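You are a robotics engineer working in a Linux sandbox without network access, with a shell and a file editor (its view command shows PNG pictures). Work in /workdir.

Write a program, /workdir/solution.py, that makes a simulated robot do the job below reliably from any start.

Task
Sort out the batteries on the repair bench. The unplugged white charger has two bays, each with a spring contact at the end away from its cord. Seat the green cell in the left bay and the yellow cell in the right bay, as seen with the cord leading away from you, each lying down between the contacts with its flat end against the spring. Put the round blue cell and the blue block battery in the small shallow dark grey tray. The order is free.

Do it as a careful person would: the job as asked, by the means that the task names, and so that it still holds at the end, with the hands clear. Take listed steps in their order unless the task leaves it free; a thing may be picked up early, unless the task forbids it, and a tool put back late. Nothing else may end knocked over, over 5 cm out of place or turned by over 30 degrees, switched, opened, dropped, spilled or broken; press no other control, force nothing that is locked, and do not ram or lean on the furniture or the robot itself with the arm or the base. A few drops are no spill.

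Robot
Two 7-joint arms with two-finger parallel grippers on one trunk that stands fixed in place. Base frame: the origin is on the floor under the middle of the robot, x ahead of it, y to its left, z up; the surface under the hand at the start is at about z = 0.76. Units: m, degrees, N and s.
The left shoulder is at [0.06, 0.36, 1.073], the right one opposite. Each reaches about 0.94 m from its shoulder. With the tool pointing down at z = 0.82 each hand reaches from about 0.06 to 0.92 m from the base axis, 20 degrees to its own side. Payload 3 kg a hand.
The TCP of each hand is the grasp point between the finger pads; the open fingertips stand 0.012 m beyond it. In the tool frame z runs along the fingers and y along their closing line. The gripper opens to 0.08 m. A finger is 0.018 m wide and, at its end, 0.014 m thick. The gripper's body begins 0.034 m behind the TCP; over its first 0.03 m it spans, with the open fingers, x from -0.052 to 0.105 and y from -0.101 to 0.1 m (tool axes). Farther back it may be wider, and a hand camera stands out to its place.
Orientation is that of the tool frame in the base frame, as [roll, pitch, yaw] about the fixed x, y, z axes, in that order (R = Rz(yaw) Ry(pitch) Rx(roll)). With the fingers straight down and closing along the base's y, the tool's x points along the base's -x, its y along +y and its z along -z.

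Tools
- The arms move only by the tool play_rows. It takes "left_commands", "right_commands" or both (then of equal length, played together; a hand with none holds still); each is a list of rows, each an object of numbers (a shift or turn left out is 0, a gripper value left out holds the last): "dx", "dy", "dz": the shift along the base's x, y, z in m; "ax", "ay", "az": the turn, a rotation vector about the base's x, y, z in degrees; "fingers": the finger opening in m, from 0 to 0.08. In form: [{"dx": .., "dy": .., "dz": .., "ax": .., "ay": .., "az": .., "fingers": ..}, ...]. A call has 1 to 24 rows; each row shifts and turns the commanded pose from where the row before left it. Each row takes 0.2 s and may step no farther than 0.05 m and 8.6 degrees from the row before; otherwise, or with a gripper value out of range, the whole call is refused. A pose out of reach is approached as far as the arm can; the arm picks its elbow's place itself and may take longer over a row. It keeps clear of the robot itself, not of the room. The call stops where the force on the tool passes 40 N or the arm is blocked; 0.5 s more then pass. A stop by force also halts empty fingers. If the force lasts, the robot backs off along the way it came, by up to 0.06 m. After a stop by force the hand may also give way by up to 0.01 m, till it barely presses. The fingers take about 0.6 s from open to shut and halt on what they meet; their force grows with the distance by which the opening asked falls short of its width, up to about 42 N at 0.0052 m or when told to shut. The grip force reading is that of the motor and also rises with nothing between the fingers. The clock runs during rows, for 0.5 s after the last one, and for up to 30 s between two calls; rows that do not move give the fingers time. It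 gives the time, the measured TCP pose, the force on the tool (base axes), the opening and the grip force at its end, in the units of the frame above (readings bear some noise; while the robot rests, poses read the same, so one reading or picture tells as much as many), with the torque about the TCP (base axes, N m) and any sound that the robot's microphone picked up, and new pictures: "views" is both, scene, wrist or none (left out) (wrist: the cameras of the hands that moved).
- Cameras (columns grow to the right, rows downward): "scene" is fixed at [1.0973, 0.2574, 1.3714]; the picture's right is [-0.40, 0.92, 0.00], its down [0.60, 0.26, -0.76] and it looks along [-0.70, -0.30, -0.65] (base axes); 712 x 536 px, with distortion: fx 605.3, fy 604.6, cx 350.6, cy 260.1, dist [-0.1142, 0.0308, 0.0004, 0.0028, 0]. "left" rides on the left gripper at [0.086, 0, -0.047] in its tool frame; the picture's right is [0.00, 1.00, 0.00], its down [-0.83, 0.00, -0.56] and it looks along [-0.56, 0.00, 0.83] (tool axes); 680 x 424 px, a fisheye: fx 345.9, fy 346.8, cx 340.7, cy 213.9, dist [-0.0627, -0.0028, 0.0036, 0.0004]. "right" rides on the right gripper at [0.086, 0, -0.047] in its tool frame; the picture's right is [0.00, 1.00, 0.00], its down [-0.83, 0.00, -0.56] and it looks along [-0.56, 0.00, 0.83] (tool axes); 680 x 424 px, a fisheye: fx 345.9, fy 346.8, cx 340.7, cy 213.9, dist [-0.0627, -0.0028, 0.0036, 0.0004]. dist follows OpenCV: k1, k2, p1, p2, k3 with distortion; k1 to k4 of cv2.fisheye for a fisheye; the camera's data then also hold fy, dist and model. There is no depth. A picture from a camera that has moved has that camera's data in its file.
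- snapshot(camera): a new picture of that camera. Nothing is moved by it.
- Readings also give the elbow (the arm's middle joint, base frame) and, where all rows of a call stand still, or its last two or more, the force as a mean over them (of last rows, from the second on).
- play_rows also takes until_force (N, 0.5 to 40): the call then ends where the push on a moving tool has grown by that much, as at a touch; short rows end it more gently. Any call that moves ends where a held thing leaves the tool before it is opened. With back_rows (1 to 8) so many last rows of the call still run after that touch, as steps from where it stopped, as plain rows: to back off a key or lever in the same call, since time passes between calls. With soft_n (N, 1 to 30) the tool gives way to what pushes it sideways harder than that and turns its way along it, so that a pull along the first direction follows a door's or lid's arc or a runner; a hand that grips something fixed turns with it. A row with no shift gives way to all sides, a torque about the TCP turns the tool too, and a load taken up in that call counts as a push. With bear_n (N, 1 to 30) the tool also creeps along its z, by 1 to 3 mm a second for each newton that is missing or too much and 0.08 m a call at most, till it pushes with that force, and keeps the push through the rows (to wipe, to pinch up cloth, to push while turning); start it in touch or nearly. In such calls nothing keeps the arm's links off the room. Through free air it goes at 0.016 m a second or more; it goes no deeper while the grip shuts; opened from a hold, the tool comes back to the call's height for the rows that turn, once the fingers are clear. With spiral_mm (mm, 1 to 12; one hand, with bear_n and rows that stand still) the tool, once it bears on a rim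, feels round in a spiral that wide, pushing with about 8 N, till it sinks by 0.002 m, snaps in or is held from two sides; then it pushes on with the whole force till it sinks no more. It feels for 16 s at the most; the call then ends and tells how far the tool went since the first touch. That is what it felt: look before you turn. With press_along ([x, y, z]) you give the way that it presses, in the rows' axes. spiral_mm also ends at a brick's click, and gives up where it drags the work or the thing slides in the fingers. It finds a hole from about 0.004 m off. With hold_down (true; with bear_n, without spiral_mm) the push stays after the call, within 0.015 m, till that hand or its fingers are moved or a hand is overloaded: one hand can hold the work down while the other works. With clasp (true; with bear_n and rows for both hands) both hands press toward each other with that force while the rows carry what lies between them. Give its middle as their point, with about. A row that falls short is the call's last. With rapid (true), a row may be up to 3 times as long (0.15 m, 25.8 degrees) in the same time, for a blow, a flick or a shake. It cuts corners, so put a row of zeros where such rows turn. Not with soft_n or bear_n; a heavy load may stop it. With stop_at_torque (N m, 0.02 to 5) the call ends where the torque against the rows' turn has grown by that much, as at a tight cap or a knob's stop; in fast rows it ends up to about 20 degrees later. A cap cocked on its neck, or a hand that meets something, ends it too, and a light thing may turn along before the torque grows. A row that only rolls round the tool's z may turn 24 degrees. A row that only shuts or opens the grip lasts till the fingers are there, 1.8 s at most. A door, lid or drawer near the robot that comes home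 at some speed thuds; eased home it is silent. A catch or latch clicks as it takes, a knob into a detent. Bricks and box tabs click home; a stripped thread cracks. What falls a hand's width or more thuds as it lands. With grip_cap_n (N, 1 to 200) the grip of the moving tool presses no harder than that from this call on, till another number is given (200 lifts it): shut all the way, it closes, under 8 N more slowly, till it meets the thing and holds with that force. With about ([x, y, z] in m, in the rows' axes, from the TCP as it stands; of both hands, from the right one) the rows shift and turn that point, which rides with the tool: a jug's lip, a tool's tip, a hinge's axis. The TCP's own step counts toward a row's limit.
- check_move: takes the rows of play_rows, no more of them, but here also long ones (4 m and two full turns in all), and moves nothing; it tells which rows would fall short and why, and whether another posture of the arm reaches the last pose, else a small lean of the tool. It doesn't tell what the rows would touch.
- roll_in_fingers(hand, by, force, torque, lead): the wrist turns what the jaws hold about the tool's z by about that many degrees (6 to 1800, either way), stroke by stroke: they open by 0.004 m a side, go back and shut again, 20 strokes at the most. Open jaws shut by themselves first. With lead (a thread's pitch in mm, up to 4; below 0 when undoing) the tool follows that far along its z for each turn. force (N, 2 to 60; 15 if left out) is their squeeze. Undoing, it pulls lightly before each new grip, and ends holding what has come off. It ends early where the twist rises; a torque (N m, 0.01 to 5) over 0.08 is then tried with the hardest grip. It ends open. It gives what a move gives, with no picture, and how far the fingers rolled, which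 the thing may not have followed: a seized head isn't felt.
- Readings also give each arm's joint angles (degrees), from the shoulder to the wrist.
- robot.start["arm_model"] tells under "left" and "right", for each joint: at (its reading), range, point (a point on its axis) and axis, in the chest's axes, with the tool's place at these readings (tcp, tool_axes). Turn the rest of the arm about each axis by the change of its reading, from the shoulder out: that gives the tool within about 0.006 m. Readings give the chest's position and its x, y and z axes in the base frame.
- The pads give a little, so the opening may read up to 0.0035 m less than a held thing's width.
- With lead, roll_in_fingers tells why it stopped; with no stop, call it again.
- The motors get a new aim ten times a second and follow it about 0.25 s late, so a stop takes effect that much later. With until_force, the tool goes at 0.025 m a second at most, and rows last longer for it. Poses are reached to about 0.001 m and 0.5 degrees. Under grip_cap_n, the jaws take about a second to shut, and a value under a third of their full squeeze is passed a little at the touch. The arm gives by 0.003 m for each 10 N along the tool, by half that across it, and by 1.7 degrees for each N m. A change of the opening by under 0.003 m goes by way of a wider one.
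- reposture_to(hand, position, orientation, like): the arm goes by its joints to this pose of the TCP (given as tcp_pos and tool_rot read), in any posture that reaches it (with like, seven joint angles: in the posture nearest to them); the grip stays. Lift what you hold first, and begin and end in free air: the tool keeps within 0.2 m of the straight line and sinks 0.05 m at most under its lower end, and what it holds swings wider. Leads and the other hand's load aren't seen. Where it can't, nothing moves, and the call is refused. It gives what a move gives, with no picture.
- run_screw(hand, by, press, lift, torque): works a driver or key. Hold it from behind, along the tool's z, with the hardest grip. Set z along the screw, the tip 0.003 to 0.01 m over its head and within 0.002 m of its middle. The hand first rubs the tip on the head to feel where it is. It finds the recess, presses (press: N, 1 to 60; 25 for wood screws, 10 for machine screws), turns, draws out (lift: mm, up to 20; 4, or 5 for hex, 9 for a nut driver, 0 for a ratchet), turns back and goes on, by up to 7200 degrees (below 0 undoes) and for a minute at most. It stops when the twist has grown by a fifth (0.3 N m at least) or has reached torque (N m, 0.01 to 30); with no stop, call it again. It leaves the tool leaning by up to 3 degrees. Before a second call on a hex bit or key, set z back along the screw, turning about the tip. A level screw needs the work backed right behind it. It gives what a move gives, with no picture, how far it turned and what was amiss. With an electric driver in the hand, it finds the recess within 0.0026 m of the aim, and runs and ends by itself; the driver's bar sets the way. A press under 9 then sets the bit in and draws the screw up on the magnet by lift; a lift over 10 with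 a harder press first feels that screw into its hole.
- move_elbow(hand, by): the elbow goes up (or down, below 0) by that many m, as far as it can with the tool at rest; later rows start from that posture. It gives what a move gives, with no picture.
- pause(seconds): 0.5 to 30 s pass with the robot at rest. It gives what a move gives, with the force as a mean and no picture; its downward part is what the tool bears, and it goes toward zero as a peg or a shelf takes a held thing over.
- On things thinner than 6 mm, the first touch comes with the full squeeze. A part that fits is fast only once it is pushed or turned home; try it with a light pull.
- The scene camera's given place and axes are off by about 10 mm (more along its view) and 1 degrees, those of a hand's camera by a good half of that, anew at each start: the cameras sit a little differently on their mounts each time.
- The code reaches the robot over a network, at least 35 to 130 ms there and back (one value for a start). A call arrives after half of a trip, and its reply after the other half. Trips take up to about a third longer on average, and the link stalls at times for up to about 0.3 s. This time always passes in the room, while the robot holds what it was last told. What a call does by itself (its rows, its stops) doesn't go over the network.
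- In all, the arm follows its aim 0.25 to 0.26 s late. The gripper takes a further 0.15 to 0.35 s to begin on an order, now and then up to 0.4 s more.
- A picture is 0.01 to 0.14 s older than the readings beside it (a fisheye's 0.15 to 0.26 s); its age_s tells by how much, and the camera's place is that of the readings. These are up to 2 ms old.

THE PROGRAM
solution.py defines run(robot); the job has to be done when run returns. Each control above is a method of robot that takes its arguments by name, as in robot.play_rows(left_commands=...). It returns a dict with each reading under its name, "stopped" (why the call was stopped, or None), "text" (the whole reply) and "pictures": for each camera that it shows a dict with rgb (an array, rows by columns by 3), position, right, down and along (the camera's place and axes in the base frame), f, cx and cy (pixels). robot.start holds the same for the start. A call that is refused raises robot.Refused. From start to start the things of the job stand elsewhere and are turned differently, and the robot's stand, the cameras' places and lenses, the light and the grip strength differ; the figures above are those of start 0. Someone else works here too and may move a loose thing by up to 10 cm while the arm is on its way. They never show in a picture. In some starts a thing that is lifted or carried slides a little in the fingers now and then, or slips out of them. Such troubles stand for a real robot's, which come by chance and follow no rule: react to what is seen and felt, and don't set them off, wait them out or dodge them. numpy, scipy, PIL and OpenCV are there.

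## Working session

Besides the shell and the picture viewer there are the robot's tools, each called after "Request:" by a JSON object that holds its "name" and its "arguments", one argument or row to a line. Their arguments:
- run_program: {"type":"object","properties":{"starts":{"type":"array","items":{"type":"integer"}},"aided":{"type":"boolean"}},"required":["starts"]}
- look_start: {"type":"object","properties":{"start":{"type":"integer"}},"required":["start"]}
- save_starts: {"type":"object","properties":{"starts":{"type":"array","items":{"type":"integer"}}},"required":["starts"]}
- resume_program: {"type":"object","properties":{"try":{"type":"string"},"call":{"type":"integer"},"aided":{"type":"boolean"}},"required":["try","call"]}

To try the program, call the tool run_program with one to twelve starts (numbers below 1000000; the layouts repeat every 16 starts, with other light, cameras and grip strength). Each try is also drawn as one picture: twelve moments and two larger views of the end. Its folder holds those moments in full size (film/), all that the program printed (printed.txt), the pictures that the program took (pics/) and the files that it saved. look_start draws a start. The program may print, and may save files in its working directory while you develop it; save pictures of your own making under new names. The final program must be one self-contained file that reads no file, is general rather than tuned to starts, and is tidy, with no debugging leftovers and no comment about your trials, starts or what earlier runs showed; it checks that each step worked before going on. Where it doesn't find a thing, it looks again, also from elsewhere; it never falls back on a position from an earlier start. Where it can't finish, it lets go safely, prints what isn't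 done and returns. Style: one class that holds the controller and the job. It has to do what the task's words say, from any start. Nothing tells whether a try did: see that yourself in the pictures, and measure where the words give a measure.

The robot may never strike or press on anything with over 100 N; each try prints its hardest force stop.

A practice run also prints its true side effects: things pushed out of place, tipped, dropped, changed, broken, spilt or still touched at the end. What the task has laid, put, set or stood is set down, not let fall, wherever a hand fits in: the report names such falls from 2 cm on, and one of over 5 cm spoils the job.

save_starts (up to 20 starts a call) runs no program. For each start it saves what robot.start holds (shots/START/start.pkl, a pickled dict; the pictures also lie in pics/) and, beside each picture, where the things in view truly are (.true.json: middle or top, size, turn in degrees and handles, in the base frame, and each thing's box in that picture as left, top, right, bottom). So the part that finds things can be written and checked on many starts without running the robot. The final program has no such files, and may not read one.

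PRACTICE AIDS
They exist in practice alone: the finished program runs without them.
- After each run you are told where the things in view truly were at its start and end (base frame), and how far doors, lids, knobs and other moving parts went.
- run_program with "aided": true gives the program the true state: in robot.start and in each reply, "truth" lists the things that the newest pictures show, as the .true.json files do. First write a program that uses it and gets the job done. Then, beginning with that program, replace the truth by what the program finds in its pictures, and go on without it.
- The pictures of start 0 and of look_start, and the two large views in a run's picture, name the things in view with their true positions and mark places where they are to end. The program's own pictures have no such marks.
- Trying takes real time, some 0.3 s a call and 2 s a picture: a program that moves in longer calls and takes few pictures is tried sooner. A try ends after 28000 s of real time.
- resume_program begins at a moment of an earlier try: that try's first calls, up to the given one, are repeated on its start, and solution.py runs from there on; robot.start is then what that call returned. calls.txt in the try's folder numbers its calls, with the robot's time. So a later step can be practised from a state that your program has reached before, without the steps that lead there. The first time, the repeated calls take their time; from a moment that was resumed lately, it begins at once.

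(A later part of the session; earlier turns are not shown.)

Request:
{"name": "run_program", "arguments": {
  "starts": [120,121,122,123,124,125,126,127]
}}

```text
start 120: the program ran to its end; ended at 518 s after 349 calls; force stops 0; side effects: none; picture: runs/023_start120/film.png
truly, at the start (base frame, m): rechargeable cell middle [0.777, 0.216, 0.767], turned 95.0 degrees; left charger bay top [0.808, 0.025, 0.786], turned -90.0 degrees; rechargeable cell middle [0.764, -0.148, 0.767], turned -99.0 degrees; right charger bay top [0.808, -0.025, 0.786], turned -90.0 degrees; rechargeable cell middle [0.66, -0.13, 0.767], turned -90.0 degrees; cell tray top [0.522, 0.178, 0.764], turned -133.0 degrees; block battery middle [0.488, 0.089, 0.784], turned 60.0 degrees; cell tray middle [0.522, 0.178, 0.766], turned -133.0 degrees; left spring contact middle [0.783, 0.025, 0.793], slid to -0.0 (shut 0.0, open 0.005); right spring contact middle [0.783, -0.025, 0.793], slid to -0.0 (shut 0.0, open 0.005); tool drawer middle [0.63, 0.335, 0.623], slid to 0.0 (shut 0.0, open 0.32); battery charger middle [0.83, 0.0, 0.779], turned -90.0 degrees; open pedal shell middle [0.94, 0.395, 0.778], turned -114.0 degrees; pedal circuit board middle [0.965, 0.25, 0.77], turned -86.0 degrees; pliers middle [0.824, 0.575, 0.768], turned -62.0 degrees; lead drawer middle [0.63, -0.335, 0.623], slid to 0.0 (shut 0.0, open 0.32)
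truly, at the end (base frame, m): rechargeable cell middle [0.808, 0.024, 0.793], turned -90.0 degrees; left charger bay top [0.808, 0.025, 0.786], turned -90.0 degrees; rechargeable cell middle [0.808, -0.025, 0.793], turned -90.0 degrees; right charger bay top [0.807, -0.025, 0.786], turned -90.0 degrees; rechargeable cell middle [0.513, 0.169, 0.771], turned -133.0 degrees; cell tray top [0.522, 0.178, 0.764], turned -133.0 degrees; block battery middle [0.533, 0.189, 0.788], turned 136.0 degrees
truly, parts that move: left spring contact slides from 0 (shut) to 5 (open) mm: -0 at the start, -0 to 2.1 on the way, 1.9 at the end; right spring contact slides from 0 (shut) to 5 (open) mm: -0 at the start, -0 to 2.7 on the way, 1.9 at the end; tool drawer slides from 0 (shut) to 320 (open) mm: 0 at the start, 0 to 0 on the way, 0 at the end; lead drawer slides from 0 (shut) to 320 (open) mm: 0 at the start, 0 to 0 on the way, 0 at the end; cleaning cupboard door turns from 0 (shut) to 100 (open) degrees: 0 at the start, 0 to 0 on the way, 0 at the end; soldering station switch turns from -12 (shut) to 12 (open) degrees: -12 at the start, -12 to -12 on the way, -12 at the end; heat knob turns from 0 (shut) to 270 (open) degrees: 0 at the start, 0 to 0 on the way, 0 at the end; disc player lid turns from 0 (shut) to 95 (open) degrees: -0 at the start, -0 to -0 on the way, -0 at the end
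The blue cell: it slipped out of the fingers.
The green cell: it slipped out of the fingers.
All four batteries are in place.

start 121: the program ran to its end; ended at 425 s after 271 calls; force stops 0; side effects: none; picture: runs/023_start121/film.png
truly, at the start (base frame, m): rechargeable cell middle [0.677, 0.165, 0.767], turned -40.0 degrees; left charger bay top [0.708, 0.025, 0.786], turned -90.0 degrees; rechargeable cell middle [0.673, -0.105, 0.767], turned 39.0 degrees; right charger bay top [0.708, -0.025, 0.786], turned -90.0 degrees; rechargeable cell middle [0.593, -0.122, 0.767], turned 121.0 degrees; cell tray top [0.395, 0.033, 0.764], turned 107.0 degrees; block battery middle [0.747, 0.125, 0.784], turned -117.0 degrees; right spring contact middle [0.683, -0.025, 0.793], slid to -0.0 (shut 0.0, open 0.005); lesson disc middle [0.845, -0.345, 0.761], turned -50.0 degrees; left spring contact middle [0.683, 0.025, 0.793], slid to -0.0 (shut 0.0, open 0.005); battery charger middle [0.73, 0.0, 0.779], turned -90.0 degrees; music disc middle [0.9, -0.215, 0.761], turned -90.0 degrees; pedal circuit board middle [0.865, 0.25, 0.77], turned -86.0 degrees; open pedal shell middle [0.84, 0.395, 0.778], turned -114.0 degrees; battery charger cord middle [0.929, 0.001, 0.784]; cell tray middle [0.395, 0.033, 0.766], turned 107.0 degrees
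truly, at the end (base frame, m): rechargeable cell middle [0.71, 0.026, 0.793], turned -91.0 degrees; left charger bay top [0.709, 0.027, 0.786], turned -91.0 degrees; rechargeable cell middle [0.709, -0.022, 0.793], turned -91.0 degrees; right charger bay top [0.708, -0.023, 0.786], turned -91.0 degrees; rechargeable cell middle [0.397, 0.019, 0.771], turned 107.0 degrees; cell tray top [0.395, 0.033, 0.764], turned 107.0 degrees; block battery middle [0.389, 0.048, 0.788], turned -163.0 degrees
truly, parts that move: right spring contact slides from 0 (shut) to 5 (open) mm: -0 at the start, -0 to 2.5 on the way, 2 at the end; left spring contact slides from 0 (shut) to 5 (open) mm: -0 at the start, -0 to 2.6 on the way, 1.9 at the end; disc player play key slides from 0 (shut) to 2 (open) mm: -0 at the start, -0 to -0 on the way, -0 at the end; lead drawer slides from 0 (shut) to 320 (open) mm: 0 at the start, 0 to 0 on the way, 0 at the end; tool drawer slides from 0 (shut) to 320 (open) mm: 0 at the start, 0 to 0 on the way, 0 at the end; disc player lid turns from 0 (shut) to 95 (open) degrees: -0 at the start, -0 to -0 on the way, -0 at the end; soldering station switch turns from -12 (shut) to 12 (open) degrees: -12 at the start, -12 to -12 on the way, -12 at the end; heat knob turns from 0 (shut) to 270 (open) degrees: 0 at the start, 0 to 0 on the way, 0 at the end
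All four batteries are in place.

start 122: the program ran to its end; ended at 585 s after 383 calls; force stops 0; side effects: none; picture: runs/023_start122/film.png
truly, at the start (base frame, m): rechargeable cell middle [0.767, 0.17, 0.767], turned 116.0 degrees; left charger bay top [0.808, 0.025, 0.786], turned -90.0 degrees; rechargeable cell middle [0.785, -0.104, 0.767], turned 156.0 degrees; right charger bay top [0.808, -0.025, 0.786], turned -90.0 degrees; rechargeable cell middle [0.689, -0.124, 0.767], turned 38.0 degrees; cell tray top [0.509, -0.021, 0.764], turned -151.0 degrees; block battery middle [0.748, 0.283, 0.784], turned 65.0 degrees; cell tray middle [0.509, -0.021, 0.766], turned -151.0 degrees; right spring contact middle [0.783, -0.025, 0.793], slid to -0.0 (shut 0.0, open 0.005); lead drawer middle [0.63, -0.335, 0.623], slid to 0.0 (shut 0.0, open 0.32); left spring contact middle [0.783, 0.025, 0.793], slid to -0.0 (shut 0.0, open 0.005)
truly, at the end (base frame, m): rechargeable cell middle [0.809, 0.024, 0.793], turned -90.0 degrees; left charger bay top [0.809, 0.024, 0.786], turned -90.0 degrees; rechargeable cell middle [0.809, -0.023, 0.793], turned -90.0 degrees; right charger bay top [0.809, -0.026, 0.786], turned -90.0 degrees; rechargeable cell middle [0.522, -0.013, 0.771], turned 30.0 degrees; cell tray top [0.509, -0.021, 0.764], turned -151.0 degrees; block battery middle [0.495, -0.028, 0.788], turned -61.0 degrees
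truly, parts that move: right spring contact slides from 0 (shut) to 5 (open) mm: -0 at the start, -0 to 2.2 on the way, 2 at the end; lead drawer slides from 0 (shut) to 320 (open) mm: 0 at the start, 0 to 0 on the way, 0 at the end; left spring contact slides from 0 (shut) to 5 (open) mm: -0 at the start, -0 to 2.1 on the way, 1.9 at the end; tool drawer slides from 0 (shut) to 320 (open) mm: 0 at the start, 0 to 0 on the way, 0 at the end; heat knob turns from 0 (shut) to 270 (open) degrees: 0 at the start, 0 to 0 on the way, 0 at the end; soldering station switch turns from -12 (shut) to 12 (open) degrees: -12 at the start, -12 to -12 on the way, -12 at the end; disc player play key slides from 0 (shut) to 2 (open) mm: -0 at the start, -0 to -0 on the way, -0 at the end
The blue cell: it slipped out of the fingers.
The green cell: it slipped out of the fingers.
The yellow cell: it slipped out of the fingers.
All four batteries are in place.

start 123: the program ran to its end; ended at 438 s after 295 calls; force stops 0; side effects: none; picture: runs/023_start123/film.png
truly, at the start (base frame, m): rechargeable cell middle [0.718, 0.099, 0.767], turned -20.0 degrees; left charger bay top [0.758, -0.025, 0.786], turned -90.0 degrees; rechargeable cell middle [0.71, -0.18, 0.767], turned -90.0 degrees; right charger bay top [0.758, -0.075, 0.786], turned -90.0 degrees; rechargeable cell middle [0.64, -0.165, 0.767], turned 62.0 degrees; cell tray top [0.439, -0.059, 0.764], turned 119.0 degrees; block battery middle [0.496, 0.065, 0.784], turned 18.0 degrees; left spring contact middle [0.733, -0.025, 0.793], slid to -0.0 (shut 0.0, open 0.005); pedal circuit board middle [0.915, 0.2, 0.77], turned -86.0 degrees; open pedal shell middle [0.89, 0.345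, 0.778], turned -114.0 degrees; right spring contact middle [0.733, -0.075, 0.793], slid to -0.0 (shut 0.0, open 0.005); battery charger middle [0.78, -0.05, 0.779], turned -90.0 degrees; cell tray middle [0.439, -0.059, 0.766], turned 119.0 degrees; lesson disc middle [0.895, -0.395, 0.761], turned -50.0 degrees; pliers middle [0.774, 0.526, 0.768], turned -62.0 degrees; heat knob middle [1.04, 0.235, 0.822], turned to 0.0 degrees (shut 0.0, open 270.0)
truly, at the end (base frame, m): rechargeable cell middle [0.758, -0.025, 0.793], turned -90.0 degrees; left charger bay top [0.757, -0.025, 0.786], turned -90.0 degrees; rechargeable cell middle [0.758, -0.074, 0.793], turned -90.0 degrees; right charger bay top [0.757, -0.075, 0.786], turned -90.0 degrees; rechargeable cell middle [0.447, -0.078, 0.771], turned 119.0 degrees; cell tray top [0.439, -0.059, 0.764], turned 119.0 degrees; block battery middle [0.429, -0.047, 0.777], turned -161.0 degrees
truly, parts that move: left spring contact slides from 0 (shut) to 5 (open) mm: -0 at the start, -0 to 2.2 on the way, 1.9 at the end; right spring contact slides from 0 (shut) to 5 (open) mm: -0 at the start, -0 to 2.3 on the way, 2 at the end; heat knob turns from 0 (shut) to 270 (open) degrees: 0 at the start, 0 to 0 on the way, 0 at the end; disc player lid turns from 0 (shut) to 95 (open) degrees: -0 at the start, -0 to -0 on the way, -0 at the end; lead drawer slides from 0 (shut) to 320 (open) mm: 0 at the start, 0 to 0 on the way, 0 at the end; disc player play key slides from 0 (shut) to 2 (open) mm: -0 at the start, -0 to -0 on the way, -0 at the end; tool drawer slides from 0 (shut) to 320 (open) mm: 0 at the start, 0 to 0 on the way, 0 at the end; soldering station switch turns from -12 (shut) to 12 (open)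 degrees: -12 at the start, -12 to -12 on the way, -12 at the end
The block battery: it slipped out of the fingers.
All four batteries are in place.

start 124: the program ran to its end; ended at 539 s after 368 calls; force stops 0; side effects: none; picture: runs/023_start124/film.png
truly, at the start (base frame, m): rechargeable cell middle [0.748, 0.162, 0.767], turned 75.0 degrees; left charger bay top [0.808, -0.025, 0.786], turned -90.0 degrees; rechargeable cell middle [0.754, -0.196, 0.767], turned 104.0 degrees; right charger bay top [0.808, -0.075, 0.786], turned -90.0 degrees; rechargeable cell middle [0.699, -0.191, 0.767], turned 19.0 degrees; cell tray top [0.498, -0.215, 0.764], turned 43.0 degrees; block battery middle [0.744, 0.208, 0.784], turned 9.0 degrees; cell tray middle [0.498, -0.215, 0.766], turned 43.0 degrees; left spring contact middle [0.783, -0.025, 0.793], slid to -0.0 (shut 0.0, open 0.005); right spring contact middle [0.783, -0.075, 0.793], slid to -0.0 (shut 0.0, open 0.005)
truly, at the end (base frame, m): rechargeable cell middle [0.81, -0.026, 0.793], turned -90.0 degrees; left charger bay top [0.809, -0.025, 0.786], turned -90.0 degrees; rechargeable cell middle [0.81, -0.075, 0.793], turned -90.0 degrees; right charger bay top [0.81, -0.075, 0.786], turned -90.0 degrees; rechargeable cell middle [0.51, -0.204, 0.771], turned 44.0 degrees; cell tray top [0.499, -0.215, 0.764], turned 43.0 degrees; block battery middle [0.486, -0.226, 0.788], turned -47.0 degrees; cell tray middle [0.499, -0.215, 0.766], turned 43.0 degrees
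truly, parts that move: left spring contact slides from 0 (shut) to 5 (open) mm: -0 at the start, -0 to 2.1 on the way, 1.9 at the end; right spring contact slides from 0 (shut) to 5 (open) mm: -0 at the start, -0 to 2.3 on the way, 2 at the end; soldering station switch turns from -12 (shut) to 12 (open) degrees: -12 at the start, -12 to -12 on the way, -12 at the end; lead drawer slides from 0 (shut) to 320 (open) mm: 0 at the start, 0 to 0 on the way, 0 at the end; heat knob turns from 0 (shut) to 270 (open) degrees: 0 at the start, 0 to 0 on the way, 0 at the end; tool drawer slides from 0 (shut) to 320 (open) mm: 0 at the start, 0 to 0 on the way, 0 at the end; disc player play key slides from 0 (shut) to 2 (open) mm: -0 at the start, -0 to -0 on the way, -0 at the end; disc player lid turns from 0 (shut) to 95 (open) degrees: -0 at the start, -0 to -0 on the way, -0 at the end
The green cell: it slipped out of the fingers.
All four batteries are in place.

start 125: the program ran to its end; ended at 433 s after 266 calls; force stops 0; side effects: none; picture: runs/023_start125/film.png
truly, at the start (base frame, m): rechargeable cell middle [0.659, 0.243, 0.767], turned -150.0 degrees; left charger bay top [0.708, 0.025, 0.786], turned -90.0 degrees; rechargeable cell middle [0.665, -0.109, 0.767], turned -92.0 degrees; right charger bay top [0.708, -0.025, 0.786], turned -90.0 degrees; rechargeable cell middle [0.582, -0.112, 0.767], turned 41.0 degrees; cell tray top [0.408, 0.183, 0.764], turned 109.0 degrees; block battery middle [0.518, 0.299, 0.784], turned -21.0 degrees; right spring contact middle [0.683, -0.025, 0.793], slid to -0.0 (shut 0.0, open 0.005); cell tray middle [0.408, 0.183, 0.766], turned 109.0 degrees; left spring contact middle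 [0.683, 0.025, 0.793], slid to -0.0 (shut 0.0, open 0.005); battery charger middle [0.73, 0.0, 0.779], turned -90.0 degrees; music disc middle [0.9, -0.215, 0.761], turned -90.0 degrees; battery charger cord middle [0.929, 0.001, 0.784]; lesson disc middle [0.845, -0.345, 0.761], turned -50.0 degrees; battery charger plug middle [0.957, -0.013, 0.777], turned 69.0 degrees; tool drawer middle [0.53, 0.335, 0.623], slid to 0.0 (shut 0.0, open 0.32)
truly, at the end (base frame, m): rechargeable cell middle [0.71, 0.025, 0.793], turned -91.0 degrees; left charger bay top [0.71, 0.026, 0.786], turned -91.0 degrees; rechargeable cell middle [0.71, -0.024, 0.793], turned -91.0 degrees; right charger bay top [0.709, -0.024, 0.786], turned -91.0 degrees; rechargeable cell middle [0.412, 0.17, 0.771], turned 109.0 degrees; cell tray top [0.408, 0.183, 0.764], turned 109.0 degrees; block battery middle [0.404, 0.197, 0.788], turned 18.0 degrees; cell tray middle [0.408, 0.183, 0.766], turned 109.0 degrees
truly, parts that move: right spring contact slides from 0 (shut) to 5 (open) mm: -0 at the start, -0 to 2.7 on the way, 2 at the end; left spring contact slides from 0 (shut) to 5 (open) mm: -0 at the start, -0 to 2.3 on the way, 1.9 at the end; tool drawer slides from 0 (shut) to 320 (open) mm: 0 at the start, 0 to 0 on the way, 0 at the end; lead drawer slides from 0 (shut) to 320 (open) mm: 0 at the start, 0 to 0 on the way, 0 at the end; soldering station switch turns from -12 (shut) to 12 (open) degrees: -12 at the start, -12 to -12 on the way, -12 at the end; disc player lid turns from 0 (shut) to 95 (open) degrees: -0 at the start, -0 to -0 on the way, -0 at the end; cleaning cupboard door turns from 0 (shut) to 100 (open) degrees: 0 at the start, 0 to 0 on the way, 0 at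 the end; heat knob turns from 0 (shut) to 270 (open) degrees: 0 at the start, 0 to 0 on the way, 0 at the end
All four batteries are in place.

start 126: the program ran to its end; ended at 412 s after 287 calls; force stops 0; side effects: none; picture: runs/023_start126/film.png
truly, at the start (base frame, m): rechargeable cell middle [0.74, 0.151, 0.767], turned 158.0 degrees; left charger bay top [0.808, 0.075, 0.786], turned -90.0 degrees; rechargeable cell middle [0.746, -0.07, 0.767], turned -122.0 degrees; right charger bay top [0.808, 0.025, 0.786], turned -90.0 degrees; rechargeable cell middle [0.683, -0.068, 0.767], turned -91.0 degrees; cell tray top [0.511, 0.034, 0.764], turned 1.0 degrees; block battery middle [0.609, 0.424, 0.784], turned 161.0 degrees; cell tray middle [0.511, 0.034, 0.766], turned 1.0 degrees; right spring contact middle [0.783, 0.025, 0.793], slid to -0.0 (shut 0.0, open 0.005); left spring contact middle [0.783, 0.075, 0.793], slid to -0.0 (shut 0.0, open 0.005); battery charger middle [0.83, 0.05, 0.779], turned -90.0 degrees; lead drawer middle [0.63, -0.285, 0.623], slid to 0.0 (shut 0.0, open 0.32)
truly, at the end (base frame, m): rechargeable cell middle [0.809, 0.073, 0.793], turned -90.0 degrees; left charger bay top [0.809, 0.074, 0.786], turned -90.0 degrees; rechargeable cell middle [0.809, 0.025, 0.793], turned -90.0 degrees; right charger bay top [0.809, 0.024, 0.786], turned -90.0 degrees; rechargeable cell middle [0.526, 0.035, 0.771], turned -179.0 degrees; cell tray top [0.511, 0.034, 0.764], turned 1.0 degrees; block battery middle [0.496, 0.034, 0.788], turned 91.0 degrees
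truly, parts that move: right spring contact slides from 0 (shut) to 5 (open) mm: -0 at the start, -0 to 2.4 on the way, 2 at the end; left spring contact slides from 0 (shut) to 5 (open) mm: -0 at the start, -0 to 2.4 on the way, 1.9 at the end; lead drawer slides from 0 (shut) to 320 (open) mm: 0 at the start, 0 to 0 on the way, 0 at the end; tool drawer slides from 0 (shut) to 320 (open) mm: 0 at the start, 0 to 0 on the way, 0 at the end; soldering station switch turns from -12 (shut) to 12 (open) degrees: -12 at the start, -12 to -12 on the way, -12 at the end
The green cell: it is no longer where it was.
All four batteries are in place.

start 127: the program ran to its end; ended at 430 s after 292 calls; force stops 0; side effects: none; picture: runs/023_start127/film.png
truly, at the start (base frame, m): rechargeable cell middle [0.694, 0.138, 0.767], turned -61.0 degrees; left charger bay top [0.758, 0.075, 0.786], turned -90.0 degrees; rechargeable cell middle [0.71, -0.08, 0.767], turned -90.0 degrees; right charger bay top [0.758, 0.025, 0.786], turned -90.0 degrees; rechargeable cell middle [0.638, -0.076, 0.767], turned -100.0 degrees; cell tray top [0.524, -0.086, 0.764], turned 73.0 degrees; block battery middle [0.611, 0.402, 0.784], turned 19.0 degrees; left spring contact middle [0.733, 0.075, 0.793], slid to -0.0 (shut 0.0, open 0.005); right spring contact middle [0.733, 0.025, 0.793], slid to -0.0 (shut 0.0, open 0.005); battery charger middle [0.78, 0.05, 0.779], turned -90.0 degrees; cell tray middle [0.524, -0.086, 0.766], turned 73.0 degrees; pedal circuit board middle [0.915, 0.3, 0.77], turned -86.0 degrees; open pedal shell middle [0.89, 0.445, 0.778], turned -114.0 degrees; lesson disc middle [0.895, -0.295, 0.761], turned -50.0 degrees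; string packet middle [0.82, -0.51, 0.763], turned -73.0 degrees
truly, at the end (base frame, m): rechargeable cell middle [0.759, 0.075, 0.793], turned -90.0 degrees; left charger bay top [0.759, 0.075, 0.786], turned -90.0 degrees; rechargeable cell middle [0.759, 0.026, 0.793], turned -90.0 degrees; right charger bay top [0.759, 0.025, 0.786], turned -90.0 degrees; rechargeable cell middle [0.522, -0.1, 0.771], turned -107.0 degrees; cell tray top [0.524, -0.086, 0.764], turned 73.0 degrees; block battery middle [0.528, -0.071, 0.788], turned -17.0 degrees
truly, parts that move: left spring contact slides from 0 (shut) to 5 (open) mm: -0 at the start, -0 to 2.1 on the way, 1.9 at the end; right spring contact slides from 0 (shut) to 5 (open) mm: -0 at the start, -0 to 2.6 on the way, 2 at the end; lead drawer slides from 0 (shut) to 320 (open) mm: 0 at the start, 0 to 0 on the way, 0 at the end; disc player play key slides from 0 (shut) to 2 (open) mm: -0 at the start, -0 to -0 on the way, -0 at the end; tool drawer slides from 0 (shut) to 320 (open) mm: 0 at the start, 0 to 0 on the way, 0 at the end; disc player lid turns from 0 (shut) to 95 (open) degrees: -0 at the start, -0 to -0 on the way, -0 at the end
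The blue cell: it is no longer where it was.
All four batteries are in place.
```

```bash
cd /workdir && md5sum solution.py final_v2.py && wc -l solution.py
```

```text
bb40aa482af9c949b9ed945742461250  solution.py
bb40aa482af9c949b9ed945742461250  final_v2.py
1456 solution.py
```

Request:
{"name": "run_program", "arguments": {
  "starts": [128,129,130,131,132,133,134,135]
}}

```text
start 128: the program ran to its end; ended at 391 s after 264 calls; force stops 0; side effects: none; picture: runs/024_start128/film.png
truly, at the start (base frame, m): rechargeable cell middle [0.717, 0.187, 0.767], turned -129.0 degrees; left charger bay top [0.758, -0.025, 0.786], turned -90.0 degrees; rechargeable cell middle [0.71, -0.18, 0.767], turned -90.0 degrees; right charger bay top [0.758, -0.075, 0.786], turned -90.0 degrees; rechargeable cell middle [0.632, -0.185, 0.767], turned 111.0 degrees; cell tray top [0.477, 0.128, 0.764], turned -35.0 degrees; block battery middle [0.654, 0.119, 0.784], turned -179.0 degrees; right spring contact middle [0.733, -0.075, 0.793], slid to -0.0 (shut 0.0, open 0.005); left spring contact middle [0.733, -0.025, 0.793], slid to -0.0 (shut 0.0, open 0.005); battery charger middle [0.78, -0.05, 0.779], turned -90.0 degrees; lead drawer middle [0.58, -0.385, 0.623], slid to 0.0 (shut 0.0, open 0.32); pliers middle [0.774, 0.525, 0.768], turned -62.0 degrees
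truly, at the end (base frame, m): rechargeable cell middle [0.76, -0.024, 0.793], turned -90.0 degrees; left charger bay top [0.76, -0.024, 0.786], turned -90.0 degrees; rechargeable cell middle [0.76, -0.074, 0.793], turned -90.0 degrees; right charger bay top [0.76, -0.074, 0.786], turned -90.0 degrees; rechargeable cell middle [0.489, 0.118, 0.771], turned 146.0 degrees; cell tray top [0.477, 0.128, 0.764], turned -35.0 degrees; block battery middle [0.464, 0.135, 0.788], turned -124.0 degrees
truly, parts that move: right spring contact slides from 0 (shut) to 5 (open) mm: -0 at the start, -0 to 2.4 on the way, 2 at the end; left spring contact slides from 0 (shut) to 5 (open) mm: -0 at the start, -0 to 2.7 on the way, 1.9 at the end; lead drawer slides from 0 (shut) to 320 (open) mm: 0 at the start, 0 to 0 on the way, 0 at the end; tool drawer slides from 0 (shut) to 320 (open) mm: 0 at the start, 0 to 0 on the way, 0 at the end; cleaning cupboard door turns from 0 (shut) to 100 (open) degrees: 0 at the start, 0 to 0 on the way, 0 at the end; heat knob turns from 0 (shut) to 270 (open) degrees: 0 at the start, 0 to 0 on the way, 0 at the end; soldering station switch turns from -12 (shut) to 12 (open) degrees: -12 at the start, -12 to -12 on the way, -12 at the end; disc player play key slides from 0 (shut) to 2 (open) mm: -0 at the start, -0 to -0 on the way, -0 at the end
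All four batteries are in place.

start 129: the program ran to its end; ended at 551 s after 360 calls; force stops 0; side effects: none; picture: runs/024_start129/film.png
truly, at the start (base frame, m): rechargeable cell middle [0.697, 0.184, 0.767], turned -150.0 degrees; left charger bay top [0.758, -0.025, 0.786], turned -90.0 degrees; rechargeable cell middle [0.71, -0.18, 0.767], turned -90.0 degrees; right charger bay top [0.758, -0.075, 0.786], turned -90.0 degrees; rechargeable cell middle [0.635, -0.161, 0.767], turned 4.0 degrees; cell tray top [0.541, -0.232, 0.764], turned 45.0 degrees; block battery middle [0.473, 0.103, 0.784], turned 120.0 degrees; cell tray middle [0.541, -0.232, 0.766], turned 45.0 degrees; left spring contact middle [0.733, -0.025, 0.793], slid to -0.0 (shut 0.0, open 0.005); right spring contact middle [0.733, -0.075, 0.793], slid to -0.0 (shut 0.0, open 0.005); open pedal shell middle [0.89, 0.345, 0.778], turned -114.0 degrees; pedal circuit board middle [0.915, 0.2, 0.77], turned -86.0 degrees; battery charger middle [0.78, -0.05, 0.779], turned -90.0 degrees; tool drawer middle [0.58, 0.285, 0.623], slid to 0.0 (shut 0.0, open 0.32); pliers middle [0.774, 0.525, 0.768], turned -62.0 degrees; lead drawer middle [0.58, -0.385, 0.623], slid to 0.0 (shut 0.0, open 0.32)
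truly, at the end (base frame, m): rechargeable cell middle [0.758, -0.026, 0.793], turned -90.0 degrees; left charger bay top [0.758, -0.025, 0.786], turned -90.0 degrees; rechargeable cell middle [0.758, -0.072, 0.793], turned 90.0 degrees; right charger bay top [0.758, -0.075, 0.786], turned -90.0 degrees; rechargeable cell middle [0.552, -0.219, 0.771], turned 45.0 degrees; cell tray top [0.541, -0.232, 0.764], turned 45.0 degrees; block battery middle [0.53, -0.242, 0.788], turned 136.0 degrees; cell tray middle [0.541, -0.232, 0.766], turned 45.0 degrees
truly, parts that move: left spring contact slides from 0 (shut) to 5 (open) mm: -0 at the start, -0 to 2.8 on the way, 1.9 at the end; right spring contact slides from 0 (shut) to 5 (open) mm: -0 at the start, -0 to 2.3 on the way, 2 at the end; tool drawer slides from 0 (shut) to 320 (open) mm: 0 at the start, 0 to 0 on the way, 0 at the end; lead drawer slides from 0 (shut) to 320 (open) mm: 0 at the start, 0 to 0 on the way, 0 at the end; heat knob turns from 0 (shut) to 270 (open) degrees: 0 at the start, 0 to 0 on the way, 0 at the end; soldering station switch turns from -12 (shut) to 12 (open) degrees: -12 at the start, -12 to -12 on the way, -12 at the end; disc player play key slides from 0 (shut) to 2 (open) mm: -0 at the start, -0 to -0 on the way, -0 at the end
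The blue cell: it slipped out of the fingers.
The yellow cell: it slipped out of the fingers.
The yellow cell: it slipped out of the fingers.
The yellow cell: it slipped out of the fingers.
All four batteries are in place.

start 130: the program ran to its end; ended at 490 s after 288 calls; force stops 0; side effects: none; picture: runs/024_start130/film.png
truly, at the start (base frame, m): rechargeable cell middle [0.706, 0.219, 0.767], turned 161.0 degrees; left charger bay top [0.758, 0.025, 0.786], turned -90.0 degrees; rechargeable cell middle [0.691, -0.127, 0.767], turned -32.0 degrees; right charger bay top [0.758, -0.025, 0.786], turned -90.0 degrees; rechargeable cell middle [0.61, -0.13, 0.767], turned -90.0 degrees; cell tray top [0.598, 0.162, 0.764], turned 104.0 degrees; block battery middle [0.458, 0.339, 0.784], turned -114.0 degrees; cell tray middle [0.598, 0.162, 0.766], turned 104.0 degrees; right spring contact middle [0.733, -0.025, 0.793], slid to -0.0 (shut 0.0, open 0.005); left spring contact middle [0.733, 0.025, 0.793], slid to -0.0 (shut 0.0, open 0.005); battery charger middle [0.78, 0.0, 0.779], turned -90.0 degrees; lesson disc middle [0.895, -0.345, 0.761], turned -50.0 degrees; tool drawer middle [0.58, 0.335, 0.623], slid to 0.0 (shut 0.0, open 0.32); music disc middle [0.95, -0.215, 0.761], turned -90.0 degrees; pliers middle [0.774, 0.575, 0.768], turned -62.0 degrees; open pedal shell middle [0.89, 0.395, 0.778], turned -114.0 degrees
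truly, at the end (base frame, m): rechargeable cell middle [0.76, 0.025, 0.793], turned -90.0 degrees; left charger bay top [0.759, 0.025, 0.786], turned -90.0 degrees; rechargeable cell middle [0.76, -0.025, 0.793], turned -90.0 degrees; right charger bay top [0.76, -0.025, 0.786], turned -90.0 degrees; rechargeable cell middle [0.602, 0.148, 0.771], turned -77.0 degrees; cell tray top [0.598, 0.162, 0.764], turned 104.0 degrees; block battery middle [0.594, 0.176, 0.788], turned -167.0 degrees
truly, parts that move: right spring contact slides from 0 (shut) to 5 (open) mm: -0 at the start, -0 to 2.2 on the way, 2 at the end; left spring contact slides from 0 (shut) to 5 (open) mm: -0 at the start, -0 to 2.3 on the way, 1.9 at the end; tool drawer slides from 0 (shut) to 320 (open) mm: 0 at the start, 0 to 0 on the way, 0 at the end; lead drawer slides from 0 (shut) to 320 (open) mm: 0 at the start, 0 to 0 on the way, 0 at the end; heat knob turns from 0 (shut) to 270 (open) degrees: 0 at the start, 0 to 0 on the way, 0 at the end; soldering station switch turns from -12 (shut) to 12 (open) degrees: -12 at the start, -12 to -12 on the way, -12 at the end; disc player lid turns from 0 (shut) to 95 (open) degrees: -0 at the start, -0 to -0 on the way, -0 at the end
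The blue cell: it is no longer where it was.
All four batteries are in place.

start 131: the program ran to its end; ended at 440 s after 296 calls; force stops 0; side effects: none; picture: runs/024_start131/film.png
truly, at the start (base frame, m): rechargeable cell middle [0.666, 0.228, 0.767], turned 134.0 degrees; left charger bay top [0.708, 0.075, 0.786], turned -90.0 degrees; rechargeable cell middle [0.644, -0.06, 0.767], turned 47.0 degrees; right charger bay top [0.708, 0.025, 0.786], turned -90.0 degrees; rechargeable cell middle [0.572, -0.067, 0.767], turned -92.0 degrees; cell tray top [0.457, -0.024, 0.764], turned -110.0 degrees; block battery middle [0.415, 0.165, 0.784], turned -131.0 degrees; left spring contact middle [0.683, 0.075, 0.793], slid to -0.0 (shut 0.0, open 0.005); right spring contact middle [0.683, 0.025, 0.793], slid to -0.0 (shut 0.0, open 0.005); cell tray middle [0.457, -0.024, 0.766], turned -110.0 degrees; lesson disc middle [0.845, -0.295, 0.761], turned -50.0 degrees; battery charger middle [0.73, 0.05, 0.779], turned -90.0 degrees; music disc middle [0.9, -0.165, 0.761], turned -90.0 degrees; lead drawer middle [0.53, -0.285, 0.623], slid to 0.0 (shut 0.0, open 0.32); string packet middle [0.77, -0.51, 0.763], turned -73.0 degrees; tool drawer middle [0.53, 0.385, 0.623], slid to 0.0 (shut 0.0, open 0.32)
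truly, at the end (base frame, m): rechargeable cell middle [0.71, 0.075, 0.793], turned -91.0 degrees; left charger bay top [0.709, 0.074, 0.786], turned -91.0 degrees; rechargeable cell middle [0.709, 0.024, 0.793], turned -90.0 degrees; right charger bay top [0.709, 0.024, 0.786], turned -91.0 degrees; rechargeable cell middle [0.453, -0.038, 0.771], turned -110.0 degrees; cell tray top [0.457, -0.024, 0.764], turned -110.0 degrees; block battery middle [0.459, -0.012, 0.788], turned 160.0 degrees
truly, parts that move: left spring contact slides from 0 (shut) to 5 (open) mm: -0 at the start, -0 to 2.6 on the way, 1.9 at the end; right spring contact slides from 0 (shut) to 5 (open) mm: -0 at the start, -0 to 2.2 on the way, 2 at the end; lead drawer slides from 0 (shut) to 320 (open) mm: 0 at the start, 0 to 0 on the way, 0 at the end; tool drawer slides from 0 (shut) to 320 (open) mm: 0 at the start, 0 to 0 on the way, 0 at the end; soldering station switch turns from -12 (shut) to 12 (open) degrees: -12 at the start, -12 to -12 on the way, -12 at the end; heat knob turns from 0 (shut) to 270 (open) degrees: 0 at the start, 0 to 0 on the way, 0 at the end
All four batteries are in place.

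start 132: the program ran to its end; ended at 625 s after 447 calls; force stops 0; side effects: none; picture: runs/024_start132/film.png
truly, at the start (base frame, m): rechargeable cell middle [0.644, 0.196, 0.767], turned 17.0 degrees; left charger bay top [0.708, -0.025, 0.786], turned -90.0 degrees; rechargeable cell middle [0.66, -0.18, 0.767], turned -90.0 degrees; right charger bay top [0.708, -0.075, 0.786], turned -90.0 degrees; rechargeable cell middle [0.594, -0.162, 0.767], turned 94.0 degrees; cell tray top [0.419, -0.01, 0.764], turned 85.0 degrees; block battery middle [0.675, 0.284, 0.784], turned -173.0 degrees; right spring contact middle [0.683, -0.075, 0.793], slid to -0.0 (shut 0.0, open 0.005); left spring contact middle [0.683, -0.025, 0.793], slid to -0.0 (shut 0.0, open 0.005); battery charger middle [0.73, -0.05, 0.779], turned -90.0 degrees; cell tray middle [0.419, -0.01, 0.766], turned 85.0 degrees; lesson disc middle [0.845, -0.395, 0.761], turned -50.0 degrees; music disc middle [0.9, -0.265, 0.761], turned -90.0 degrees; lead drawer middle [0.53, -0.385, 0.623], slid to 0.0 (shut 0.0, open 0.32); tool drawer middle [0.53, 0.285, 0.623], slid to 0.0 (shut 0.0, open 0.32)
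truly, at the end (base frame, m): rechargeable cell middle [0.71, -0.029, 0.793], turned -91.0 degrees; left charger bay top [0.709, -0.028, 0.786], turned -91.0 degrees; rechargeable cell middle [0.709, -0.077, 0.793], turned -91.0 degrees; right charger bay top [0.709, -0.078, 0.786], turned -91.0 degrees; rechargeable cell middle [0.419, -0.025, 0.771], turned 85.0 degrees; cell tray top [0.42, -0.01, 0.764], turned 85.0 degrees; block battery middle [0.421, 0.005, 0.788], turned 176.0 degrees
truly, parts that move: right spring contact slides from 0 (shut) to 5 (open) mm: -0 at the start, -0 to 2.4 on the way, 2 at the end; left spring contact slides from 0 (shut) to 5 (open) mm: -0 at the start, -0 to 2.2 on the way, 1.9 at the end; lead drawer slides from 0 (shut) to 320 (open) mm: 0 at the start, 0 to 0 on the way, 0 at the end; tool drawer slides from 0 (shut) to 320 (open) mm: 0 at the start, 0 to 0 on the way, 0 at the end; disc player lid turns from 0 (shut) to 95 (open) degrees: -0 at the start, -0 to -0 on the way, -0 at the end; soldering station switch turns from -12 (shut) to 12 (open) degrees: -12 at the start, -12 to -12 on the way, -12 at the end; heat knob turns from 0 (shut) to 270 (open) degrees: 0 at the start, 0 to 0 on the way, 0 at the end; disc player play key slides from 0 (shut) to 2 (open) mm: -0 at the start, -0 to -0 on the way, -0 at the end
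The yellow cell: it did not go down into its bay.
The yellow cell: the fingers did not get hold of it.
The yellow cell: the fingers did not get hold of it.
The yellow cell: the fingers did not get hold of it.
The yellow cell: it does not lie squarely in the fingers.
All four batteries are in place.

start 133: the program ran to its end; ended at 457 s after 300 calls; force stops 0; side effects: none; picture: runs/024_start133/film.png
truly, at the start (base frame, m): rechargeable cell middle [0.743, 0.175, 0.767], turned 107.0 degrees; left charger bay top [0.808, 0.075, 0.786], turned -90.0 degrees; rechargeable cell middle [0.76, -0.08, 0.767], turned -90.0 degrees; right charger bay top [0.808, 0.025, 0.786], turned -90.0 degrees; rechargeable cell middle [0.692, -0.063, 0.767], turned -174.0 degrees; cell tray top [0.574, 0.216, 0.764], turned -172.0 degrees; block battery middle [0.731, 0.281, 0.784], turned 40.0 degrees; cell tray middle [0.574, 0.216, 0.766], turned -172.0 degrees; tool drawer middle [0.63, 0.385, 0.623], slid to 0.0 (shut 0.0, open 0.32); right spring contact middle [0.783, 0.025, 0.793], slid to -0.0 (shut 0.0, open 0.005); pliers middle [0.824, 0.625, 0.768], turned -62.0 degrees; left spring contact middle [0.783, 0.075, 0.793], slid to -0.0 (shut 0.0, open 0.005); open pedal shell middle [0.94, 0.445, 0.778], turned -114.0 degrees; battery charger middle [0.83, 0.05, 0.779], turned -90.0 degrees
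truly, at the end (base frame, m): rechargeable cell middle [0.809, 0.076, 0.793], turned -91.0 degrees; left charger bay top [0.809, 0.075, 0.786], turned -91.0 degrees; rechargeable cell middle [0.808, 0.026, 0.793], turned -91.0 degrees; right charger bay top [0.808, 0.025, 0.786], turned -91.0 degrees; rechargeable cell middle [0.559, 0.213, 0.771], turned -172.0 degrees; cell tray top [0.574, 0.216, 0.764], turned -172.0 degrees; block battery middle [0.588, 0.219, 0.788], turned 98.0 degrees
truly, parts that move: tool drawer slides from 0 (shut) to 320 (open) mm: 0 at the start, 0 to 0 on the way, 0 at the end; right spring contact slides from 0 (shut) to 5 (open) mm: -0 at the start, -0 to 2.3 on the way, 2 at the end; left spring contact slides from 0 (shut) to 5 (open) mm: -0 at the start, -0 to 2.2 on the way, 1.9 at the end; lead drawer slides from 0 (shut) to 320 (open) mm: 0 at the start, 0 to 0 on the way, 0 at the end; soldering station switch turns from -12 (shut) to 12 (open) degrees: -12 at the start, -12 to -12 on the way, -12 at the end; heat knob turns from 0 (shut) to 270 (open) degrees: 0 at the start, 0 to 0 on the way, 0 at the end; disc player play key slides from 0 (shut) to 2 (open) mm: -0 at the start, -0 to -0 on the way, -0 at the end; disc player lid turns from 0 (shut) to 95 (open) degrees: -0 at the start, -0 to -0 on the way, -0 at the end
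All four batteries are in place.

start 134: the program ran to its end; ended at 375 s after 257 calls; force stops 0; side effects: none; picture: runs/024_start134/film.png
truly, at the start (base frame, m): rechargeable cell middle [0.648, 0.163, 0.767], turned -54.0 degrees; left charger bay top [0.708, -0.025, 0.786], turned -90.0 degrees; rechargeable cell middle [0.645, -0.177, 0.767], turned -156.0 degrees; right charger bay top [0.708, -0.075, 0.786], turned -90.0 degrees; rechargeable cell middle [0.562, -0.163, 0.767], turned -38.0 degrees; cell tray top [0.555, 0.028, 0.764], turned -86.0 degrees; block battery middle [0.771, 0.171, 0.784], turned -159.0 degrees; right spring contact middle [0.683, -0.075, 0.793], slid to -0.0 (shut 0.0, open 0.005); cell tray middle [0.555, 0.028, 0.766], turned -86.0 degrees; left spring contact middle [0.683, -0.025, 0.793], slid to -0.0 (shut 0.0, open 0.005); battery charger middle [0.73, -0.05, 0.779], turned -90.0 degrees; lesson disc middle [0.845, -0.395, 0.761], turned -50.0 degrees; music disc middle [0.9, -0.265, 0.761], turned -90.0 degrees; battery charger cord middle [0.929, -0.049, 0.784]; battery charger plug middle [0.957, -0.063, 0.777], turned 69.0 degrees
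truly, at the end (base frame, m): rechargeable cell middle [0.709, -0.025, 0.793], turned -89.0 degrees; left charger bay top [0.708, -0.025, 0.786], turned -89.0 degrees; rechargeable cell middle [0.71, -0.075, 0.793], turned -89.0 degrees; right charger bay top [0.709, -0.075, 0.786], turned -89.0 degrees; rechargeable cell middle [0.562, 0.015, 0.771], turned -85.0 degrees; cell tray top [0.555, 0.028, 0.764], turned -86.0 degrees; block battery middle [0.557, 0.043, 0.788], turned -176.0 degrees
truly, parts that move: right spring contact slides from 0 (shut) to 5 (open) mm: -0 at the start, -0 to 2.7 on the way, 2 at the end; left spring contact slides from 0 (shut) to 5 (open) mm: -0 at the start, -0 to 2.5 on the way, 1.9 at the end; lead drawer slides from 0 (shut) to 320 (open) mm: 0 at the start, 0 to 0 on the way, 0 at the end; tool drawer slides from 0 (shut) to 320 (open) mm: 0 at the start, 0 to 0 on the way, 0 at the end; heat knob turns from 0 (shut) to 270 (open) degrees: 0 at the start, 0 to 0 on the way, 0 at the end; soldering station switch turns from -12 (shut) to 12 (open) degrees: -12 at the start, -12 to -12 on the way, -12 at the end; disc player play key slides from 0 (shut) to 2 (open) mm: -0 at the start, -0 to -0 on the way, -0 at the end; disc player lid turns from 0 (shut) to 95 (open) degrees: -0 at the start, -0 to -0 on the way, -0 at the end
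All four batteries are in place.

start 135: the program ran to its end; ended at 399 s after 262 calls; force stops 0; side effects: none; picture: runs/024_start135/film.png
truly, at the start (base frame, m): rechargeable cell middle [0.676, 0.163, 0.767], turned -96.0 degrees; left charger bay top [0.708, 0.025, 0.786], turned -90.0 degrees; rechargeable cell middle [0.679, -0.124, 0.767], turned -38.0 degrees; right charger bay top [0.708, -0.025, 0.786], turned -90.0 degrees; rechargeable cell middle [0.56, -0.13, 0.767], turned -90.0 degrees; cell tray top [0.572, 0.046, 0.764], turned -136.0 degrees; block battery middle [0.557, 0.318, 0.784], turned 174.0 degrees; cell tray middle [0.572, 0.046, 0.766], turned -136.0 degrees; right spring contact middle [0.683, -0.025, 0.793], slid to -0.0 (shut 0.0, open 0.005); left spring contact middle [0.683, 0.025, 0.793], slid to -0.0 (shut 0.0, open 0.005); battery charger middle [0.73, 0.0, 0.779], turned -90.0 degrees; lesson disc middle [0.845, -0.345, 0.761], turned -50.0 degrees; tool drawer middle [0.53, 0.335, 0.623], slid to 0.0 (shut 0.0, open 0.32); music disc middle [0.9, -0.215, 0.761], turned -90.0 degrees; lead drawer middle [0.53, -0.335, 0.623], slid to 0.0 (shut 0.0, open 0.32)
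truly, at the end (base frame, m): rechargeable cell middle [0.71, 0.024, 0.793], turned -90.0 degrees; left charger bay top [0.709, 0.024, 0.786], turned -90.0 degrees; rechargeable cell middle [0.709, -0.025, 0.793], turned -90.0 degrees; right charger bay top [0.709, -0.026, 0.786], turned -90.0 degrees; rechargeable cell middle [0.563, 0.032, 0.771], turned -136.0 degrees; cell tray top [0.572, 0.046, 0.764], turned -136.0 degrees; block battery middle [0.586, 0.053, 0.788], turned 134.0 degrees
truly, parts that move: right spring contact slides from 0 (shut) to 5 (open) mm: -0 at the start, -0 to 2.7 on the way, 2 at the end; left spring contact slides from 0 (shut) to 5 (open) mm: -0 at the start, -0 to 2.2 on the way, 1.9 at the end; tool drawer slides from 0 (shut) to 320 (open) mm: 0 at the start, 0 to 0 on the way, 0 at the end; lead drawer slides from 0 (shut) to 320 (open) mm: 0 at the start, 0 to 0 on the way, 0 at the end; soldering station switch turns from -12 (shut) to 12 (open) degrees: -12 at the start, -12 to -12 on the way, -12 at the end; disc player play key slides from 0 (shut) to 2 (open) mm: -0 at the start, -0 to -0 on the way, -0 at the end
All four batteries are in place.
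```

```bash
cd /workdir && cat pv.py && ls runs/024_start129/pics | tail -20 && cat runs/024_start129/printed.txt && python pv.py 024 129:758,-75,758,-25 128:760,-74,760,-24
```

```text
"""pv.py RUN start:x,y[,x,y] ... : polarity pictures from the try's own pictures (no log needed)"""
from rl import *
import json
ims=[];lab=[]
run=int(sys.argv[1])
for a in sys.argv[2:]:
    st,xy=a.split(':'); d=f'runs/{run:03d}_start{st}/pics'
    fs=sorted((f for f in glob.glob(d+'/*.png') if not os.path.basename(f).startswith('000_')),key=lambda f:int(os.path.basename(f).split('_')[0]))
    vs=[]
    for f in fs:
        p=json.load(open(f[:-4]+'.json')); pose=frame(p['position']); pose[:3,:3]=np.c_[p['right'],p['down'],p['along']]
        cam=frame((0.086,0,-0.047)); cam[:3,:3]=np.c_[[0,1,0],[-.83,0,-.56],[-.56,0,.83]]
        vs.append(SimpleNamespace(picture=p,pose=pose,tool=pose@inv(cam),file=f))
    for bay in np.array(xy.split(','),float).reshape(-1,2)/1000:
        i=max(k for k,v in enumerate(vs) if v.tool[2,3]<0.815 and norm(v.tool[:2,3]-bay)<0.022)
        v=vs[i-1]; v.rgb=np.array(Image.open(v.file).convert('RGB')).astype(float); v.clear=np.ones(v.rgb.shape[:2],bool)
        ims.append(crop(v,[],centre=(v.picture['cx'],300),half=110,gain=110/np.median(v.rgb[200:,240:440])*0.8,out=226)); lab.append(f"{st} y{bay[1]*1000:.0f} from {'CORD' if v.pose[0,3]>bay[0] else 'SPRING'}")
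sheet(ims,min(6,len(ims)),labels=lab)
369_right.json
369_right.png
374_right.json
374_right.png
377_right.json
377_right.png
381_right.json
381_right.png
384_right.json
384_right.png
388_right.json
388_right.png
392_right.json
392_right.png
396_right.json
396_right.png
399_right.json
399_right.png
403_right.json
403_right.png
The blue cell: it slipped out of the fingers.
The yellow cell: it slipped out of the fingers.
The yellow cell: it slipped out of the fingers.
The yellow cell: it slipped out of the fingers.
All four batteries are in place.
```

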